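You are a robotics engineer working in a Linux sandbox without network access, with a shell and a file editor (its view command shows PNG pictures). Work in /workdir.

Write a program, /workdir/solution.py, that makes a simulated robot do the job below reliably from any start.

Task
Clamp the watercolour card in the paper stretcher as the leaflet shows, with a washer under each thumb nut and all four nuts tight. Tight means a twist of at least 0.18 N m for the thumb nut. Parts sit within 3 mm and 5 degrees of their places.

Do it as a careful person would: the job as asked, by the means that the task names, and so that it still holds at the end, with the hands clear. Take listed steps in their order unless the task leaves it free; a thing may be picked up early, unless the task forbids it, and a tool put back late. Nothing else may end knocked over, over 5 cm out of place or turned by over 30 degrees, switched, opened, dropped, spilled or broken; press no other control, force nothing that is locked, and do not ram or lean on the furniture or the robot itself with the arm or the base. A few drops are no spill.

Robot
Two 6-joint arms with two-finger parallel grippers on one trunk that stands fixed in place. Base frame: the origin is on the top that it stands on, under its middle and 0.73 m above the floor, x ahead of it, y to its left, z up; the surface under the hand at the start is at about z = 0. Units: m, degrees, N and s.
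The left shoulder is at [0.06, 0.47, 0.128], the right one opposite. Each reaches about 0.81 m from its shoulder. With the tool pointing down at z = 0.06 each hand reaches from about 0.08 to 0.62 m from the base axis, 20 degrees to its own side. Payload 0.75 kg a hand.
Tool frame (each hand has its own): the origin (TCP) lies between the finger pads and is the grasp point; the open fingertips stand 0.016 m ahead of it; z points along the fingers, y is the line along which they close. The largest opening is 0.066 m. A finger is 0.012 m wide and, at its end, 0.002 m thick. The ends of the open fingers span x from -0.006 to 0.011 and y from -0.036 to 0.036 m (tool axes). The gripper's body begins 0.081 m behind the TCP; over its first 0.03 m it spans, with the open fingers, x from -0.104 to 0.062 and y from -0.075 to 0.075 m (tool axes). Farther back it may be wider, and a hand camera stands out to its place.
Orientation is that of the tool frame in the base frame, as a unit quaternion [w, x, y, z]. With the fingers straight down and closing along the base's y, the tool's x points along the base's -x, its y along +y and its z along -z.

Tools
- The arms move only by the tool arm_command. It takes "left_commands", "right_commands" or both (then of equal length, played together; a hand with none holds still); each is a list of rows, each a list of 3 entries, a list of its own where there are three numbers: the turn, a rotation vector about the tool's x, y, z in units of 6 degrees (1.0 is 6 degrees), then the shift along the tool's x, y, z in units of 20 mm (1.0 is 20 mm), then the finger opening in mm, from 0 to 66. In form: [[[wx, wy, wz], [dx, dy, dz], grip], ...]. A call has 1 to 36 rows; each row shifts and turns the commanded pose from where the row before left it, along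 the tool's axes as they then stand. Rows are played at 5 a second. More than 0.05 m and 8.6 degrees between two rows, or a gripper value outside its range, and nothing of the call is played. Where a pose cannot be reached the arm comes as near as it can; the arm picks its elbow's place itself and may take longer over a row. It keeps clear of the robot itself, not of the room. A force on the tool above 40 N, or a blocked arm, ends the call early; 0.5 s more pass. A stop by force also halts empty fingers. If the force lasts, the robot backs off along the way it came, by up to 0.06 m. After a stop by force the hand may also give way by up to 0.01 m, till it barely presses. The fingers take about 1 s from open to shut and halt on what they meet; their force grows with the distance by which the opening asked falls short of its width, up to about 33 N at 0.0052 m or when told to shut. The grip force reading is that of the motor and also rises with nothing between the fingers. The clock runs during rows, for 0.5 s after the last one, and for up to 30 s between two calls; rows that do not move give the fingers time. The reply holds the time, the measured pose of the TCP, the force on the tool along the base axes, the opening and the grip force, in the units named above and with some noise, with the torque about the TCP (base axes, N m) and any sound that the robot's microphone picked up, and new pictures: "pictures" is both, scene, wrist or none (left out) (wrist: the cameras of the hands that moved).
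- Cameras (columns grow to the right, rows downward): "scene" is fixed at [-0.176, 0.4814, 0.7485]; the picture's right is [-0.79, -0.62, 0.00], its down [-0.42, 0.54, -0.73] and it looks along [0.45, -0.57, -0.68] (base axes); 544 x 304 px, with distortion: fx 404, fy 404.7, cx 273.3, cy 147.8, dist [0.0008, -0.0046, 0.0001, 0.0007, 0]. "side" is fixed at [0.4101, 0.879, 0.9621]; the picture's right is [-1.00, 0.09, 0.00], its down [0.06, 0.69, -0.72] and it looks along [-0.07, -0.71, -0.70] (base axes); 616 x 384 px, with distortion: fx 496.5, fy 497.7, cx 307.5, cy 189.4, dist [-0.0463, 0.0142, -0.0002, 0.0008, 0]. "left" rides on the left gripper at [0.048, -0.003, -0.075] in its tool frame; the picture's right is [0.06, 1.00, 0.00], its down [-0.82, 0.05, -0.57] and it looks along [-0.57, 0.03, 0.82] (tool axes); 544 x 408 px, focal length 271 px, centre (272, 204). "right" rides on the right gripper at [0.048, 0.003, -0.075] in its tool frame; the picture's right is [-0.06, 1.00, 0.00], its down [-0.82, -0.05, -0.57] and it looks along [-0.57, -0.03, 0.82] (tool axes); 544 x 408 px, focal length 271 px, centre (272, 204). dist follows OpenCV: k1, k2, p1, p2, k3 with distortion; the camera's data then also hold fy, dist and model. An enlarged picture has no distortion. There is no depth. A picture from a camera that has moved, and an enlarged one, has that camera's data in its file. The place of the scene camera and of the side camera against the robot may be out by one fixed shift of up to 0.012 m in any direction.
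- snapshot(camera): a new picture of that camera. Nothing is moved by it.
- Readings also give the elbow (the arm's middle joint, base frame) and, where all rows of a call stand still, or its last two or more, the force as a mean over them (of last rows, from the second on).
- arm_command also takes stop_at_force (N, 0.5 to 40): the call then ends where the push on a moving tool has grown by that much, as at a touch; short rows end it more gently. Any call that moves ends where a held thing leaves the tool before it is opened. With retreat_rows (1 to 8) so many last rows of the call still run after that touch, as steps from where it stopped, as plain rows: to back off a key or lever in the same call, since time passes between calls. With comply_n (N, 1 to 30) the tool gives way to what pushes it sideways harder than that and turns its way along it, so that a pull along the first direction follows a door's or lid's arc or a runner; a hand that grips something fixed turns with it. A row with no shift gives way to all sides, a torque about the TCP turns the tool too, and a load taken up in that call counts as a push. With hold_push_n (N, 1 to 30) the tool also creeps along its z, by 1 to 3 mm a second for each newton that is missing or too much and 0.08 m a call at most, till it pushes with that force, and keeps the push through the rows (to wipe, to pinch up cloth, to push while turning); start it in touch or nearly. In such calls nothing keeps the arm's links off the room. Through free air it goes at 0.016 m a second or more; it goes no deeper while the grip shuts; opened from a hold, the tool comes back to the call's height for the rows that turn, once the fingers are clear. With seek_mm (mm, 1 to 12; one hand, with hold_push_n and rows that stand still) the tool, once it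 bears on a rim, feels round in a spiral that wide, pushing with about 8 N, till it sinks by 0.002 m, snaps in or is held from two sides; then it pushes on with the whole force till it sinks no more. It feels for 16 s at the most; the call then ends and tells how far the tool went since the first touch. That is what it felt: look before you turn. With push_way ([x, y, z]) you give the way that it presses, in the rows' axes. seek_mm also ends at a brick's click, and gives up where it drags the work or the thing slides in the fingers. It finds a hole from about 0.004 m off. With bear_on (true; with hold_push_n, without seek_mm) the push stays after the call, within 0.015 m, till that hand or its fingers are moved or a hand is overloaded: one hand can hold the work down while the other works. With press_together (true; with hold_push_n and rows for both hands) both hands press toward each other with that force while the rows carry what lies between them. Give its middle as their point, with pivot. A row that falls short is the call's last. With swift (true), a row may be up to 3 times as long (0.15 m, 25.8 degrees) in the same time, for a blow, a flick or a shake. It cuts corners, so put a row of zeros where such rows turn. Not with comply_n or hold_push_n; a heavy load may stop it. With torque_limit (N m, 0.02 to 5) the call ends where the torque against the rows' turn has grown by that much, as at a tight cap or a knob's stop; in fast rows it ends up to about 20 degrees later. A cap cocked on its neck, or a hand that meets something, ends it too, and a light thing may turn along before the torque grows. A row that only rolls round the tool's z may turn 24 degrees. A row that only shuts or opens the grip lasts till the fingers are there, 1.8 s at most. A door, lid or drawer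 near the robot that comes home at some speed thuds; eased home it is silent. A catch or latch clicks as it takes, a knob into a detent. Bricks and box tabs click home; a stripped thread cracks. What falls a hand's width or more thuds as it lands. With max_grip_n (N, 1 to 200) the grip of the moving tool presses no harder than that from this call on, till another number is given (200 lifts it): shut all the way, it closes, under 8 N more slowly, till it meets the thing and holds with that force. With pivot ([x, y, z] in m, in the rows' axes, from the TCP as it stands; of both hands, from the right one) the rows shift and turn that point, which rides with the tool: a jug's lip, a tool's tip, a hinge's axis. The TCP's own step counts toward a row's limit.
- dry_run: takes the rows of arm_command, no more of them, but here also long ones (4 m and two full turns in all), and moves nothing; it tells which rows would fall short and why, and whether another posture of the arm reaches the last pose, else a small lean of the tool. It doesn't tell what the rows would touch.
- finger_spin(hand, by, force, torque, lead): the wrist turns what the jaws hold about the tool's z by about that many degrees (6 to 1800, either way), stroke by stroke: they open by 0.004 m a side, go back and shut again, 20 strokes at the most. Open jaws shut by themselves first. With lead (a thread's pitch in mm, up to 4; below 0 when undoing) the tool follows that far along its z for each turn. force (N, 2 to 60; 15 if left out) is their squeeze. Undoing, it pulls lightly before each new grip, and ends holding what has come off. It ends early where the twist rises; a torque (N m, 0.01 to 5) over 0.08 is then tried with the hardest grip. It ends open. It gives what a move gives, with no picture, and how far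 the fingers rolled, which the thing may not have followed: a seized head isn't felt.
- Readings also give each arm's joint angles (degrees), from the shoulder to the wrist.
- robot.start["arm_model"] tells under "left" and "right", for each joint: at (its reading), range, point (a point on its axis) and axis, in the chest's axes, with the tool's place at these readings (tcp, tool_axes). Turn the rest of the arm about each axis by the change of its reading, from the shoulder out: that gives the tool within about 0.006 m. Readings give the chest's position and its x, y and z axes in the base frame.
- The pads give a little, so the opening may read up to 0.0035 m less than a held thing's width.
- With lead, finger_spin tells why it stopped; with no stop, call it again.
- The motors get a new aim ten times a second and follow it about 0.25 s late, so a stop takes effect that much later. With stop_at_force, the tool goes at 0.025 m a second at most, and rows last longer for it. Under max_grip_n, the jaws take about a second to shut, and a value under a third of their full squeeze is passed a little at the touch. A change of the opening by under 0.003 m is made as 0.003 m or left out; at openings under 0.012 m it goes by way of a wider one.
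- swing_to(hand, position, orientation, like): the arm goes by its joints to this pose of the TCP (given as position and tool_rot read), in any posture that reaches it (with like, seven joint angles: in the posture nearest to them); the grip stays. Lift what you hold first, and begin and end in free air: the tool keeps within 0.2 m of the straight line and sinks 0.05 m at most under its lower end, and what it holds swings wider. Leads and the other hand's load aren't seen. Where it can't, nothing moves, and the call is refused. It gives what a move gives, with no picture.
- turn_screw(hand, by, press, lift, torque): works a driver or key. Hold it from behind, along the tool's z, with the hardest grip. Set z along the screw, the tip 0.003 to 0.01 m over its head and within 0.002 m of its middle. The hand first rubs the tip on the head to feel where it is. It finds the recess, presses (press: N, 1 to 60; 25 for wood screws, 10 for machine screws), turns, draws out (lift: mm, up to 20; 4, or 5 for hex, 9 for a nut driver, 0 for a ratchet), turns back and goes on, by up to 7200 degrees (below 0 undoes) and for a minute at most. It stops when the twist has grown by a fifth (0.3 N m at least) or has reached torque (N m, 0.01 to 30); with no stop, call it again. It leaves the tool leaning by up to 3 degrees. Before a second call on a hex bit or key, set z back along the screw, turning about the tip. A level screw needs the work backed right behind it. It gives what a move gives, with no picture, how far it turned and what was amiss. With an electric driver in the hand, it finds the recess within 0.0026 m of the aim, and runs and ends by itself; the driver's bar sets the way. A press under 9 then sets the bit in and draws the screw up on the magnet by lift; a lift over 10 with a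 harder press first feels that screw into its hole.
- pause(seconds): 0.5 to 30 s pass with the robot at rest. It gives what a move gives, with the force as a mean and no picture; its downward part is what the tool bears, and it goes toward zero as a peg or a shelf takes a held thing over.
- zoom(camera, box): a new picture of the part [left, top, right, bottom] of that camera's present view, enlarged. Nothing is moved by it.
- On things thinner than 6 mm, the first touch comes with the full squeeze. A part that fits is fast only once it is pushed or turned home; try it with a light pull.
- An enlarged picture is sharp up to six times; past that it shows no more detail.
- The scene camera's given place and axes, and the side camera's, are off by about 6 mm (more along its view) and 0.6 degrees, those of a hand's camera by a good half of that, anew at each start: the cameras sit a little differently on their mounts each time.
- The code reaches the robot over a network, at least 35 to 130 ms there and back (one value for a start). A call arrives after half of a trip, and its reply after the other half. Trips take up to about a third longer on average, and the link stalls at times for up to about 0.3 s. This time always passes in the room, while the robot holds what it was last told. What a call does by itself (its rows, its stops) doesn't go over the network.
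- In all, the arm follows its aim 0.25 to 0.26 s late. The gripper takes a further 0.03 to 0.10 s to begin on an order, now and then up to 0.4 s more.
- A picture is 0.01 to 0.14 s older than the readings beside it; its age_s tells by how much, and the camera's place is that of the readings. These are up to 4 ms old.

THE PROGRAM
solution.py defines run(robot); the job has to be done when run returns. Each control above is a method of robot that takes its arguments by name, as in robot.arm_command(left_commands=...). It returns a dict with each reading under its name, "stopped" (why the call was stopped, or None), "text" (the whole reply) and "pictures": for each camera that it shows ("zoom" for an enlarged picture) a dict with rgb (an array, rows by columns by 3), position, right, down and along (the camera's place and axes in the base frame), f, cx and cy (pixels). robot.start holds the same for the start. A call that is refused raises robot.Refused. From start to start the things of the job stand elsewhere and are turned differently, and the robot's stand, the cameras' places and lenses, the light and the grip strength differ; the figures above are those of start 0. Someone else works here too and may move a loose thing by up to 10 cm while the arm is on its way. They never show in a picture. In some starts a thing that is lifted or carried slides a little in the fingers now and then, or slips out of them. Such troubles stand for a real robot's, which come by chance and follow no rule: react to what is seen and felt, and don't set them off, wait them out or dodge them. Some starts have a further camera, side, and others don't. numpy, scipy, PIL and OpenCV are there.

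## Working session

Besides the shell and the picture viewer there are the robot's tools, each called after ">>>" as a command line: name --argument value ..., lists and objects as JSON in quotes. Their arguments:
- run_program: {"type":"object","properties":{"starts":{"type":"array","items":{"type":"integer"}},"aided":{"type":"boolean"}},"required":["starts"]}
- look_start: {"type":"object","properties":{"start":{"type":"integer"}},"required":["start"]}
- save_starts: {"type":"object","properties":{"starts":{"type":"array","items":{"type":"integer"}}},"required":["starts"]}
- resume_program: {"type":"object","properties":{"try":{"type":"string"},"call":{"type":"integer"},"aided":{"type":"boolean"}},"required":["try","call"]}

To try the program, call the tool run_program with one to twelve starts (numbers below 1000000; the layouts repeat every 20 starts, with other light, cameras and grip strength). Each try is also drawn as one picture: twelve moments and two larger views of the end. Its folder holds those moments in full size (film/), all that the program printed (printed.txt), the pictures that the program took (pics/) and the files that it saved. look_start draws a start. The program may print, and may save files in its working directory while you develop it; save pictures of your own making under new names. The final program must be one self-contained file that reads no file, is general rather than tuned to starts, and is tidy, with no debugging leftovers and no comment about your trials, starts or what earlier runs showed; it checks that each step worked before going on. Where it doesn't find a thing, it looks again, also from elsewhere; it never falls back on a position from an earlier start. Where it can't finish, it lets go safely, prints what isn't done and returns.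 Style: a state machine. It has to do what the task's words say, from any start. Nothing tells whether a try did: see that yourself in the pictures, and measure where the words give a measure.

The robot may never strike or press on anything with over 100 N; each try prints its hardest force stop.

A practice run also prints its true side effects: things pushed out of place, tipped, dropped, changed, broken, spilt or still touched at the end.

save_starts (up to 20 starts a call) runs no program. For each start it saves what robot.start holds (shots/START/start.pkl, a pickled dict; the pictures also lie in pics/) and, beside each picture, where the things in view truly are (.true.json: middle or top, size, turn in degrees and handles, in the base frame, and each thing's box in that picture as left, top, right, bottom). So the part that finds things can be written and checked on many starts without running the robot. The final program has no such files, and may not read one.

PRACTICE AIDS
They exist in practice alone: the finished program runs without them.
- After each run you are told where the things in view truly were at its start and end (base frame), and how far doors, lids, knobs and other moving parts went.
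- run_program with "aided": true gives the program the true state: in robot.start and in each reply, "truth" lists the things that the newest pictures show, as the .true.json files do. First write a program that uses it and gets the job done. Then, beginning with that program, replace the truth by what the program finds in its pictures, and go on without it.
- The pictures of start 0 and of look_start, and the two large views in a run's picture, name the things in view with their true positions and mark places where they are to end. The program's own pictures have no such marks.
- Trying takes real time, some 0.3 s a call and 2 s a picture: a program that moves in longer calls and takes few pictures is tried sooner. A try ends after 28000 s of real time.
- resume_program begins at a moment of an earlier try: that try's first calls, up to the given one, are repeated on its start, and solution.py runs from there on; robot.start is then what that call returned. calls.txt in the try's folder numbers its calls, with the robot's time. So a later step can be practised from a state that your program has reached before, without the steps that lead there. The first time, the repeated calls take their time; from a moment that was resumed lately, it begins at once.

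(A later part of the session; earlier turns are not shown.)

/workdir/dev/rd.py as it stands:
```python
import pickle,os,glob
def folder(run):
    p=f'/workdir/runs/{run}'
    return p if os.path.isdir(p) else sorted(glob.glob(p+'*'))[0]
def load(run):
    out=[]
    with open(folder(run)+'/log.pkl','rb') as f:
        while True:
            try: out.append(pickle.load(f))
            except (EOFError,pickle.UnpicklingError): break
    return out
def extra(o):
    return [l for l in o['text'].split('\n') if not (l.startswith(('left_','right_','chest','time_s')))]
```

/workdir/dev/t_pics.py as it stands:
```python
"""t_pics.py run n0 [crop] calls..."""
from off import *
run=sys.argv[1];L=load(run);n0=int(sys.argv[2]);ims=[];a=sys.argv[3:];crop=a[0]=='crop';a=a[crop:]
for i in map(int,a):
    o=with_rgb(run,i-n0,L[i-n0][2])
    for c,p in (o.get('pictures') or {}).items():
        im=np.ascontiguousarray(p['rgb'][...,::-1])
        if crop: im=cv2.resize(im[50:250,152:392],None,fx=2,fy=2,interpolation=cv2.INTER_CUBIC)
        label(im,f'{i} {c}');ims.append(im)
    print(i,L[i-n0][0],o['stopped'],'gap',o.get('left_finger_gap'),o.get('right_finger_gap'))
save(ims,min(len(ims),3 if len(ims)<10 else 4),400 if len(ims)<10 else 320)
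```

>>> run_program --starts '[0,3,6,8]' --aided true

```text
start 0: the program ran to its end; ended at 199 s after 63 calls; force stops 0; side effects: none; picture: runs/019_start0/film.png
truly, at the start (base frame, m): watercolour card middle [0.42, 0.222, 0.041], turned -90.0 degrees; long clamp bar middle [0.36, -0.243, 0.02], turned 0.0 degrees; short clamp bar middle [0.36, -0.363, 0.02], turned 0.0 degrees; long clamp bar middle [0.282, -0.285, 0.02], turned -179.0 degrees; short clamp bar middle [0.303, -0.471, 0.02], turned 139.0 degrees; washer middle [0.3, 0.307, 0.022], turned -90.0 degrees; washer middle [0.3, 0.25, 0.022], turned -90.0 degrees; washer middle [0.3, 0.193, 0.022], turned -90.0 degrees; washer middle [0.3, 0.136, 0.022], turned -90.0 degrees; thumb nut middle [0.185, -0.024, 0.008], turned -5.0 degrees; thumb nut middle [0.186, 0.149, 0.011], turned -155.0 degrees; thumb nut middle [0.202, -0.095, 0.02], turned 50.0 degrees; thumb nut middle [0.51, 0.069, 0.02], turned 65.0 degrees; stretcher base middle [0.36, -0.058, 0.041], turned -90.0 degrees; stretcher parts board middle [0.36, -0.058, 0.02], turned -90.0 degrees; brush handle middle [0.33, 0.417, 0.053], turned -90.0 degrees
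truly, at the end (base frame, m): watercolour card middle [0.42, 0.222, 0.041], turned -90.0 degrees; long clamp bar middle [0.36, -0.243, 0.02], turned 0.0 degrees; short clamp bar middle [0.36, -0.363, 0.02], turned 0.0 degrees; long clamp bar middle [0.282, -0.285, 0.02], turned -179.0 degrees; short clamp bar middle [0.303, -0.471, 0.02], turned 139.0 degrees; washer middle [0.3, 0.307, 0.022], turned -90.0 degrees; washer middle [0.3, 0.25, 0.022], turned -90.0 degrees; washer middle [0.3, 0.193, 0.022], turned -90.0 degrees; washer middle [0.3, 0.136, 0.022], turned -90.0 degrees; thumb nut middle [0.185, -0.024, 0.008], turned -5.0 degrees; thumb nut middle [0.186, 0.149, 0.011], turned -155.0 degrees; thumb nut middle [0.202, -0.095, 0.02], turned 50.0 degrees; thumb nut middle [0.51, 0.069, 0.02], turned 65.0 degrees; brush handle middle [0.33, 0.417, 0.053], turned -90.0 degrees; brush head middle [0.25, 0.417, 0.041], turned -90.0 degrees; water pot middle [0.33, 0.497, 0.036], turned -90.0 degrees
Not finished: the left arm was stopped on its way

start 3: the program ran to its end; ended at 290 s after 99 calls; force stops 0; side effects: none; picture: runs/019_start3/film.png
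truly, at the start (base frame, m): watercolour card middle [0.42, 0.222, 0.041], turned -90.0 degrees; long clamp bar middle [0.36, -0.243, 0.02], turned 0.0 degrees; short clamp bar middle [0.36, -0.363, 0.02], turned 0.0 degrees; long clamp bar middle [0.36, -0.303, 0.02], turned 0.0 degrees; short clamp bar middle [0.354, -0.438, 0.02], turned 6.0 degrees; washer middle [0.3, 0.307, 0.022], turned -90.0 degrees; washer middle [0.3, 0.25, 0.022], turned -90.0 degrees; washer middle [0.3, 0.193, 0.022], turned -90.0 degrees; washer middle [0.3, 0.136, 0.022], turned -90.0 degrees; thumb nut middle [0.171, 0.274, 0.008], turned 37.0 degrees; thumb nut middle [0.221, -0.026, 0.02], turned -147.0 degrees; thumb nut middle [0.149, 0.168, 0.008], turned -117.0 degrees; thumb nut middle [0.468, 0.103, 0.02], turned 119.0 degrees; stretcher base middle [0.36, -0.058, 0.041], turned -90.0 degrees; stretcher parts board middle [0.36, -0.058, 0.02], turned -90.0 degrees; brush handle middle [0.33, 0.417, 0.053], turned -90.0 degrees
truly, at the end (base frame, m): watercolour card middle [0.359, -0.055, 0.035], turned -90.0 degrees; long clamp bar middle [0.36, -0.243, 0.02], turned 0.0 degrees; short clamp bar middle [0.36, -0.363, 0.02], turned 0.0 degrees; long clamp bar middle [0.36, -0.303, 0.02], turned 0.0 degrees; short clamp bar middle [0.354, -0.438, 0.02], turned 6.0 degrees; washer middle [0.3, 0.307, 0.022], turned -90.0 degrees; washer middle [0.3, 0.25, 0.022], turned -90.0 degrees; washer middle [0.3, 0.193, 0.022], turned -90.0 degrees; washer middle [0.3, 0.136, 0.022], turned -90.0 degrees; thumb nut middle [0.171, 0.274, 0.008], turned 37.0 degrees; thumb nut middle [0.221, -0.026, 0.02], turned -147.0 degrees; thumb nut middle [0.149, 0.168, 0.008], turned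 -117.0 degrees; thumb nut middle [0.468, 0.103, 0.02], turned 119.0 degrees; brush handle middle [0.33, 0.417, 0.053], turned -90.0 degrees; brush head middle [0.25, 0.417, 0.041], turned -90.0 degrees; water pot middle [0.33, 0.497, 0.036], turned -90.0 degrees
Not finished: the left arm was stopped on its way

start 6: the program ran to its end; ended at 439 s after 111 calls; force stops 0; side effects: none; picture: runs/019_start6/film.png
truly, at the start (base frame, m): watercolour card middle [0.42, 0.222, 0.041], turned -90.0 degrees; long clamp bar middle [0.36, -0.243, 0.02], turned 0.0 degrees; short clamp bar middle [0.303, -0.356, 0.02], turned 6.0 degrees; long clamp bar middle [0.31, -0.295, 0.02], turned -177.0 degrees; short clamp bar middle [0.382, -0.466, 0.02], turned -161.0 degrees; washer middle [0.3, 0.307, 0.022], turned -90.0 degrees; washer middle [0.3, 0.25, 0.022], turned -90.0 degrees; washer middle [0.3, 0.193, 0.022], turned -90.0 degrees; washer middle [0.3, 0.136, 0.022], turned -90.0 degrees; thumb nut middle [0.141, 0.158, 0.008], turned 87.0 degrees; thumb nut middle [0.513, 0.103, 0.02], turned -143.0 degrees; thumb nut middle [0.176, 0.241, 0.008], turned 35.0 degrees; thumb nut middle [0.208, -0.076, 0.02], turned 141.0 degrees; stretcher base middle [0.36, -0.058, 0.041], turned -90.0 degrees; stretcher parts board middle [0.36, -0.058, 0.02], turned -90.0 degrees; brush handle middle [0.33, 0.417, 0.053], turned -90.0 degrees
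truly, at the end (base frame, m): watercolour card middle [0.42, 0.222, 0.041], turned -90.0 degrees; long clamp bar middle [0.36, -0.243, 0.02], turned 0.0 degrees; short clamp bar middle [0.303, -0.356, 0.02], turned 6.0 degrees; long clamp bar middle [0.31, -0.295, 0.02], turned -177.0 degrees; short clamp bar middle [0.382, -0.466, 0.02], turned -161.0 degrees; washer middle [0.3, 0.307, 0.022], turned -90.0 degrees; washer middle [0.3, 0.25, 0.022], turned -90.0 degrees; washer middle [0.3, 0.193, 0.022], turned -90.0 degrees; washer middle [0.3, 0.136, 0.022], turned -90.0 degrees; thumb nut middle [0.141, 0.158, 0.008], turned 87.0 degrees; thumb nut middle [0.513, 0.103, 0.02], turned -143.0 degrees; thumb nut middle [0.176, 0.241, 0.008], turned 35.0 degrees; thumb nut middle [0.208, -0.076, 0.02], turned 141.0 degrees; brush handle middle [0.33, 0.417, 0.053], turned -90.0 degrees; brush head middle [0.25, 0.417, 0.041], turned -90.0 degrees; water pot middle [0.33, 0.497, 0.036], turned -90.0 degrees
Not finished: the card has been moved

start 8: the program ran to its end; ended at 339 s after 113 calls; force stops 0; side effects: none; picture: runs/019_start8/film.png
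truly, at the start (base frame, m): watercolour card middle [0.42, 0.222, 0.041], turned -90.0 degrees; long clamp bar middle [0.272, -0.231, 0.02], turned 173.0 degrees; short clamp bar middle [0.36, -0.363, 0.02], turned 0.0 degrees; long clamp bar middle [0.36, -0.303, 0.02], turned 0.0 degrees; short clamp bar middle [0.345, -0.45, 0.02], turned 10.0 degrees; washer middle [0.3, 0.307, 0.022], turned -90.0 degrees; washer middle [0.3, 0.25, 0.022], turned -90.0 degrees; washer middle [0.3, 0.193, 0.022], turned -90.0 degrees; washer middle [0.3, 0.136, 0.022], turned -90.0 degrees; thumb nut middle [0.172, 0.086, 0.008], turned -28.0 degrees; thumb nut middle [0.253, 0.191, 0.02], turned -29.0 degrees; thumb nut middle [0.159, 0.255, 0.008], turned 150.0 degrees; thumb nut middle [0.16, 0.204, 0.008], turned 121.0 degrees; brush handle middle [0.33, 0.417, 0.053], turned -90.0 degrees; stretcher base middle [0.36, -0.058, 0.041], turned -90.0 degrees; stretcher parts board middle [0.36, -0.058, 0.02], turned -90.0 degrees
truly, at the end (base frame, m): watercolour card middle [0.359, -0.056, 0.035], turned -90.0 degrees; long clamp bar middle [0.272, -0.231, 0.02], turned 173.0 degrees; short clamp bar middle [0.36, -0.363, 0.02], turned 0.0 degrees; long clamp bar middle [0.36, -0.303, 0.02], turned 0.0 degrees; short clamp bar middle [0.345, -0.45, 0.02], turned 10.0 degrees; washer middle [0.3, 0.307, 0.022], turned -90.0 degrees; washer middle [0.3, 0.25, 0.022], turned -90.0 degrees; washer middle [0.3, 0.193, 0.022], turned -90.0 degrees; washer middle [0.3, 0.136, 0.022], turned -90.0 degrees; thumb nut middle [0.172, 0.086, 0.008], turned -28.0 degrees; thumb nut middle [0.253, 0.191, 0.02], turned -29.0 degrees; thumb nut middle [0.159, 0.255, 0.008], turned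 150.0 degrees; thumb nut middle [0.16, 0.204, 0.008], turned 121.0 degrees; brush handle middle [0.33, 0.417, 0.053], turned -90.0 degrees; brush head middle [0.25, 0.417, 0.041], turned -90.0 degrees; water pot middle [0.33, 0.497, 0.036], turned -90.0 degrees
Not finished: the right arm was stopped on its way
```

```bash
cd /workdir; for k in 0 3 6 8; do echo "== $k"; cat runs/019_start$k/out.txt | cut -c1-190 | head -62; done
```

```text
== 0
[0 t=0 r=0 c=1] LOCATE 
[0 t=0 r=2 c=2] CALIBRATE 
   calibrated left True 0.9838432031246431
   calibrated right True 0.8167155015571906
[26 t=93 r=50 c=10] SURVEY 
[39 t=149 r=92 c=24] CHOOSE 
[39 t=149 r=92 c=24] INSPECT card [ 99. 286.  13.]
   inspect card [102.79 288.98   1.18] tilt 0 0.52 [0.49 0.57]
   inspect card [ 88.88 253.84  46.03] tilt 2 0.55 [0.59 0.53]
TROUBLE the left arm was stopped on its way
[45 t=182 r=106 c=25] RECOVER 
[46 t=183 r=107 c=25] CHOOSE 
[46 t=183 r=107 c=25] INSPECT card [ 99. 258.  43.]
TROUBLE the left arm was stopped on its way
[47 t=184 r=107 c=25] RECOVER 
[48 t=184 r=108 c=25] CHOOSE 
[48 t=184 r=108 c=25] INSPECT card [ 99. 258.  43.]
TROUBLE the left arm was stopped on its way
[49 t=185 r=108 c=25] RECOVER 
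[50 t=186 r=109 c=25] CHOOSE 
[50 t=186 r=109 c=25] INSPECT card [ 99. 258.  43.]
TROUBLE the left arm was stopped on its way
[51 t=187 r=110 c=25] RECOVER 
[52 t=188 r=110 c=25] CHOOSE 
[52 t=188 r=110 c=25] INSPECT card [ 99. 258.  43.]
TROUBLE the left arm was stopped on its way
[53 t=189 r=111 c=25] RECOVER 
[54 t=190 r=111 c=25] CHOOSE 
[54 t=190 r=111 c=25] INSPECT card [ 99. 258.  43.]
TROUBLE the left arm was stopped on its way
[55 t=190 r=112 c=25] RECOVER 
[56 t=191 r=112 c=25] CHOOSE 
[56 t=191 r=112 c=25] INSPECT card [ 99. 258.  43.]
TROUBLE the left arm was stopped on its way
[57 t=192 r=113 c=25] RECOVER 
[58 t=193 r=113 c=25] CHOOSE 
[58 t=193 r=113 c=25] INSPECT card [ 99. 258.  43.]
TROUBLE the left arm was stopped on its way
[59 t=194 r=114 c=25] RECOVER 
[60 t=195 r=114 c=25] CHOOSE 
[60 t=195 r=114 c=25] INSPECT card [ 99. 258.  43.]
TROUBLE the left arm was stopped on its way
[61 t=195 r=115 c=26] RECOVER 
[62 t=196 r=115 c=26] CHOOSE 
[62 t=196 r=115 c=26] GIVE_UP 
[62 t=196 r=115 c=26] FINISH 
== 3
[0 t=0 r=0 c=1] LOCATE 
[0 t=0 r=2 c=2] CALIBRATE 
   calibrated left True 0.6599550027358786
   calibrated right True 0.5426622774168252
[26 t=92 r=49 c=8] SURVEY 
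[38 t=137 r=86 c=23] CHOOSE 
[38 t=137 r=86 c=23] INSPECT card [424. 214.  42.]
   inspect card [423.05 214.29  40.93] tilt 0 0.88 [0.79 0.99]
[41 t=155 r=93 c=23] PLAN 
   move right cost 26 seat 0 pitch 90 [-27.   0. 105.] [364.73 -66.22  35.  ]
[41 t=155 r=93 c=24] TAKE 
   check card 0.89 0.53 [ 0.21 -0.2  -0.03  2.13 -0.69  0.26]     TRUE err [ 0.3 -0.2  0.2] dyaw -0.0 tilt 0/0 [0.42, 0.222, 0.041] #43
   before [ 0.25 -0.32  0.14  0.78  1.01 -0.5 ] [0.8 0.9 2.1]
   check card 0.82 0.42 [ 0.13 -0.16 -0.02 -0.19 -0.23  0.11]     TRUE err [ 0.1 -0.4  0.3] dyaw -0.0 tilt 0/0 [0.42, 0.222, 0.041] #46
   under [-0.07  0.24  0.06  0.38  1.3   0.83] [ -6.8 -10.2   0.9]
   scooped [-0.66 -0.11  0.27 -1.27 -0.84 -7.  ] [ 6.   7.8 -2.3]
   shut gap 0.4
[50 t=177 r=106 c=25] SEAT 
   measured 0.94 0.82 2 [-0.3   0.27 -0.09  1.78  1.35 -3.61]     TRUE err [-0.2 -1.3 -2.3] dyaw -0.2 tilt 19/19 [0.363, -0.051, 0.113] #54
   over [-0.05  0.12  0.01 -0.37 -0.59  0.22] [-1.  -1.9 -4.1]
   down [-0.03 -0.13  0.24 -0.09  0.05 -0.75] [1.3 0.3 2.4]
   out [-0.04 -0.06 -0.05 -0.1   0.82  0.79] [-0.5 -0.4 -4.2]
   out [ 0.33 -0.28  0.09  0.44  0.34  1.56] [-0.3  0.6 -3.4]
   out [ 0.02  0.18  0.3  -0.71  0.76 -0.28] [-3.7 -3.6 -0.9]
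   out [ 0.3  -0.05  0.23  0.31  1.96  1.72] [ 4.4  3.6 -0.9]
   out [ 0.02  0.08  0.18 -0.05  0.87  1.46] [-0.2  0.6 -3.4]
[65 t=214 r=134 c=25] VERIFY 
   base 0.97 0.90 230 [ 0.   -0.   -0.05 -0.2  -0.01  0.11]
   seated? 0.50 0.98 2 [-0.09 -0.21 -0.22 -0.92  2.37  0.54]     TRUE err [-0.1 -0.6  0.6] dyaw -0.3 tilt 0/0 [0.359, -0.055, 0.035] #68
TROUBLE the card is not at its place
[68 t=226 r=139 c=26] RECOVER 
[68 t=226 r=139 c=26] CHOOSE 
[68 t=226 r=139 c=26] INSPECT card [365. -66.  35.]
   inspect card [363.64 -63.84  35.77] tilt 0 0.50 [0.5 0.5]
TROUBLE a card is not where it was seen
[70 t=231 r=143 c=26] RECOVER 
[70 t=231 r=143 c=26] CHOOSE 
[70 t=231 r=143 c=26] SURVEY 
[78 t=256 r=158 c=31] CHOOSE 
[78 t=256 r=158 c=31] INSPECT card [128. 277.   9.]
   inspect card [128.32 273.28  11.32] tilt 0 0.60 [0.63 0.56]
TROUBLE the left arm was stopped on its way
[81 t=271 r=164 c=32] RECOVER 
[82 t=272 r=165 c=32] CHOOSE 
[82 t=272 r=165 c=32] INSPECT card [100. 296.  32.]
TROUBLE the left arm was stopped on its way
[83 t=272 r=165 c=32] RECOVER 
[84 t=273 r=166 c=32] CHOOSE 
[84 t=273 r=166 c=32] INSPECT card [100. 296.  32.]
TROUBLE the left arm was stopped on its way
[85 t=274 r=166 c=32] RECOVER 
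[86 t=275 r=167 c=32] CHOOSE 
[86 t=275 r=167 c=32] INSPECT card [100. 296.  32.]
TROUBLE the left arm was stopped on its way
[87 t=276 r=167 c=32] RECOVER 
[88 t=276 r=168 c=32] CHOOSE 
[88 t=276 r=168 c=32] INSPECT card [100. 296.  32.]
TROUBLE the left arm was stopped on its way
[89 t=277 r=168 c=32] RECOVER 
[90 t=278 r=169 c=32] CHOOSE 
[90 t=278 r=169 c=32] INSPECT card [100. 296.  32.]
TROUBLE the left arm was stopped on its way
== 6
[0 t=0 r=0 c=1] LOCATE 
[0 t=0 r=2 c=2] CALIBRATE 
   calibrated left True 0.8875596727028437
   calibrated right True 1.7895105312328536
[26 t=102 r=54 c=8] SURVEY 
[37 t=149 r=93 c=21] CHOOSE 
[37 t=149 r=93 c=21] INSPECT card [418. 226.  41.]
   inspect card [418.56 225.99  40.73] tilt 0 0.92 [0.85 0.99]
[42 t=174 r=103 c=21] PLAN 
   move right cost 27 seat 0 pitch 90 [-27.   0. 105.] [357.98 -53.75  35.  ]
[42 t=174 r=104 c=22] TAKE 
   check card 0.23 0.07 [ 0.08 -0.08  0.12 -0.15  0.02  0.29]     TRUE err [ 0.2 -0.2  0. ] dyaw 0.1 tilt 0/0 [0.42, 0.222, 0.041] #44
TROUBLE the card has been moved
[44 t=186 r=109 c=22] RECOVER 
[46 t=188 r=109 c=22] CHOOSE 
[46 t=188 r=109 c=22] INSPECT card [419. 226.  41.]
   inspect card [418.67 226.15  40.58] tilt 0 0.92 [0.85 0.99]
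[50 t=206 r=117 c=23] PLAN 
   move right cost 27 seat 0 pitch 90 [-27.   0. 105.] [357.98 -53.75  35.  ]
[50 t=206 r=118 c=24] TAKE 
   check card 0.35 0.10 [ 0.08 -0.13  0.11 -0.58 -0.09  0.6 ]     TRUE err [-0.2 -0.1  0.2] dyaw 0.1 tilt 0/0 [0.42, 0.222, 0.041] #52
TROUBLE the card has been moved
[52 t=216 r=122 c=24] RECOVER 
[54 t=219 r=123 c=24] CHOOSE 
[54 t=219 r=123 c=24] INSPECT card [419. 226.  41.]
   inspect card [418.57 226.24  40.69] tilt 0 0.92 [0.85 0.99]
[58 t=236 r=130 c=24] PLAN 
   move right cost 27 seat 0 pitch 90 [-27.   0. 105.] [357.98 -53.75  35.  ]
[58 t=236 r=131 c=25] TAKE 
   check card 0.08 0.04 [ 0.07 -0.22  0.01 -0.29 -0.11  0.29]     TRUE err [ 0.  -0.1 -0. ] dyaw -0.0 tilt 0/0 [0.42, 0.222, 0.041] #60
TROUBLE the card has been moved
[60 t=247 r=135 c=25] RECOVER 
[62 t=249 r=136 c=25] CHOOSE 
[62 t=249 r=136 c=25] INSPECT card [419. 226.  41.]
   inspect card [418.57 226.19  40.67] tilt 0 0.92 [0.85 0.99]
[66 t=267 r=143 c=26] PLAN 
   move right cost 27 seat 0 pitch 90 [-27.   0. 105.] [357.98 -53.75  35.  ]
[66 t=267 r=144 c=27] TAKE 
   check card 0.03 0.00 [ 0.39  0.11 -0.15 -0.63 -0.61 -0.23]     TRUE err [-0.3 -0.6 -0.6] dyaw -0.1 tilt 0/0 [0.42, 0.222, 0.041] #68
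TROUBLE the card has been moved
[68 t=278 r=148 c=27] RECOVER 
[70 t=280 r=149 c=27] CHOOSE 
[70 t=280 r=149 c=27] INSPECT card [419. 226.  41.]
   inspect card [418.5  226.14  40.75] tilt 0 0.92 [0.85 0.99]
[74 t=298 r=156 c=27] PLAN 
   move right cost 26 seat 0 pitch 90 [-27.   0. 105.] [357.98 -53.75  35.  ]
[74 t=298 r=156 c=28] TAKE 
   check card 0.06 0.04 [-0.03 -0.18  0.   -0.62 -0.14  0.12]     TRUE err [-0.4 -0.2 -0.1] dyaw -0.0 tilt 0/0 [0.42, 0.222, 0.041] #76
TROUBLE the card has been moved
[76 t=309 r=160 c=28] RECOVER 
[78 t=311 r=161 c=28] CHOOSE 
[78 t=311 r=161 c=28] INSPECT card [419. 226.  41.]
   inspect card [418.51 226.34  40.53] tilt 0 0.92 [0.85 0.99]
[82 t=329 r=168 c=29] PLAN 
   move right cost 27 seat 0 pitch 90 [-27.   0. 105.] [357.98 -53.75  35.  ]
[82 t=329 r=169 c=29] TAKE 
   check card 0.02 0.00 [ 0.25  0.12 -0.17 -0.35 -1.04 -0.26]     TRUE err [-0.1 -0.9 -0.7] dyaw -0.2 tilt 0/0 [0.42, 0.222, 0.041] #84
TROUBLE the card has been moved
[84 t=340 r=173 c=30] RECOVER 
[86 t=342 r=174 c=30] CHOOSE 
[86 t=342 r=174 c=30] INSPECT card [419. 226.  41.]
   inspect card [418.55 226.07  40.85] tilt 0 0.92 [0.85 0.99]
== 8
[0 t=0 r=0 c=1] LOCATE 
[0 t=0 r=2 c=2] CALIBRATE 
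   calibrated left True 13.979263240323744
   calibrated right True 0.6142420109247198
[26 t=102 r=52 c=8] SURVEY 
[37 t=147 r=88 c=20] CHOOSE 
[37 t=147 r=88 c=20] INSPECT card [413. 215.  41.]
   inspect card [412.27 215.12  41.37] tilt 0 0.90 [0.84 0.99]
[40 t=163 r=95 c=21] PLAN 
   move right cost 25 seat 0 pitch 90 [-27.   0. 105.] [352.81 -65.47  35.  ]
[40 t=163 r=96 c=21] TAKE 
   check card 0.90 0.64 [-0.13 -0.03 -0.06 -1.49  0.08 -0.23]     TRUE err [-1.5  0.6  0.1] dyaw 0.0 tilt 0/0 [0.42, 0.222, 0.041] #42
   before [ 0.03  0.11  0.12  0.01 -0.45  0.47] [-6.3 -7.8  0.9]
   check card 0.83 0.43 [-0.1   0.   -0.11  0.2   0.05 -0.04]     TRUE err [-1.3  0.6  0.1] dyaw -0.0 tilt 0/0 [0.42, 0.222, 0.041] #48
   under [ 0.05  0.02  0.16  0.04 -0.52  1.36] [-5.9 -9.1  0.8]
   scooped [-0.54  0.27 -0.02 -0.73  0.49 -6.42] [ 5.8  6.9 -2.9]
   shut gap 0.3
[52 t=189 r=111 c=22] SEAT 
   measured 0.95 0.83 2 [-0.17  0.12  0.02  1.97 -0.09 -3.48]     TRUE err [ 0.6 -1.1 -1.8] dyaw 0.2 tilt 18/18 [0.359, -0.053, 0.115] #56
   over [ 0.14 -0.01  0.02  0.14  0.19  0.49] [ 3.7  2.7 -3.4]
   down [-0.16  0.12 -0.08 -0.49 -0.57 -1.57] [ 0.9 -1.4  2.7]
   out [-0.09 -0.3  -0.08  1.14 -0.98 -0.12] [ 0.1 -0.2 -5.2]
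   out [ 0.3  -0.3  -0.11  1.6  -0.09  0.3 ] [ 0.4 -0.3 -3.6]
   out [ 0.25  0.13  0.03 -0.11 -0.47  0.09] [-3.4 -3.3  0.1]
   out [ 0.22  0.16 -0.07 -0.7   0.41  0.75] [ 3.7  3.8 -3.1]
   out [ 0.3   0.3   0.01 -0.76  0.72  0.05] [-0.2  0.8 -3.1]
[70 t=229 r=142 c=23] VERIFY 
   base 0.90 0.72 234 [-0.    0.   -0.01 -0.07  0.18  0.02]
   seated? 0.50 1.00 2 [-0.18 -0.2  -0.45 -0.9   2.31  0.27]     TRUE err [0.  0.5 0.3] dyaw -0.5 tilt 0/0 [0.359, -0.056, 0.035] #73
TROUBLE the card is not at its place
[73 t=240 r=147 c=23] RECOVER 
[73 t=240 r=147 c=23] CHOOSE 
[73 t=240 r=147 c=23] INSPECT card [353. -65.  35.]
   inspect card [351.62 -62.79  35.22] tilt 0 0.50 [0.5 0.5]
TROUBLE a card is not where it was seen
[75 t=244 r=150 c=24] RECOVER 
[75 t=244 r=150 c=24] CHOOSE 
[75 t=244 r=150 c=24] SURVEY 
[94 t=314 r=188 c=31] CHOOSE 
[94 t=314 r=188 c=31] INSPECT card [  91. -314.   24.]
TROUBLE the right arm was stopped on its way
[95 t=321 r=191 c=31] RECOVER 
[96 t=322 r=191 c=31] CHOOSE 
[96 t=322 r=191 c=31] INSPECT card [  91. -314.   24.]
TROUBLE the right arm was stopped on its way
[97 t=323 r=192 c=31] RECOVER 
[98 t=324 r=192 c=31] CHOOSE 
[98 t=324 r=192 c=31] INSPECT card [  91. -314.   24.]
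TROUBLE the right arm was stopped on its way
[99 t=324 r=193 c=31] RECOVER 
[100 t=325 r=193 c=31] CHOOSE 
[100 t=325 r=193 c=31] INSPECT card [  91. -314.   24.]
TROUBLE the right arm was stopped on its way
[101 t=326 r=194 c=32] RECOVER 
[102 t=327 r=194 c=32] CHOOSE 
[102 t=327 r=194 c=32] INSPECT card [  91. -314.   24.]
TROUBLE the right arm was stopped on its way
[103 t=328 r=195 c=32] RECOVER 
[104 t=328 r=195 c=32] CHOOSE 
[104 t=328 r=195 c=32] INSPECT card [  91. -314.   24.]
TROUBLE the right arm was stopped on its way
[105 t=329 r=196 c=32] RECOVER 
```

```bash
cd /workdir/dev; cat > t.py <<'EOF'
from off import *
from rd import extra
for r,i in (('019_start0',45),('019_start3',81),('019_start8',95)):
    L=load(r);print(r,L[i][0],L[i][2]['stopped'],extra(L[i][2]),L[i][2]['left_joint angles'],L[i][2]['right_joint angles'],L[i][2]['left_position'],L[i][2]['right_position'])
EOF
python3 t.py; python3 t_pics.py 019_start6 0 41 42 44 60
```

```text
019_start0 arm_command None ["left hand out of reach, approached as far as the arm can: row 27 (row 27: the arm would meet the robot's body; short by 0.005 m and 3.0 degrees)", "left joints allow a turn about the tool's z of: [0.0, -120.0]"] [-31.0, -51.4, 0.0, 148.9, 38.0, 112.1, 51.2] [9.3, -22.5, 0.0, 109.8, 0.1, 92.1, 9.2] [0.124, 0.3758, 0.1874] [0.2987, -0.4306, 0.2424]
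019_start3 arm_command None ["left hand out of reach, approached as far as the arm can: row 8 (row 8: the arm would meet the robot's body; short by 0.008 m and 2.0 degrees)", "left joints allow a turn about the tool's z of: [40.0, -10.0]"] [-22.8, -48.5, 0.0, 146.1, 23.9, 102.3, -127.8] [8.9, -22.4, 0.0, 109.9, 0.0, 91.9, 9.0] [0.1336, 0.4149, 0.1606] [0.2997, -0.4327, 0.2414]
019_start8 arm_command None ["right hand out of reach, approached as far as the arm can: row 24 (row 24: the arm would meet the robot's body; short by 0.018 m and 7.0 degrees)", "right joints allow a turn about the tool's z of: [140.0, 0.0]"] [9.3, -22.6, 0.0, 110.3, -0.2, 92.2, 9.4] [-37.6, -58.5, 0.0, 138.2, 18.1, 123.8, 20.7] [0.2971, 0.4317, 0.2403] [0.0831, -0.4229, 0.2142]
41 arm_command None gap 0.0659 0.0659
42 arm_command None gap 0.0659 0.0659
44 arm_command None gap 0.0659 0.03
60 arm_command None gap 0.0659 0.03
```

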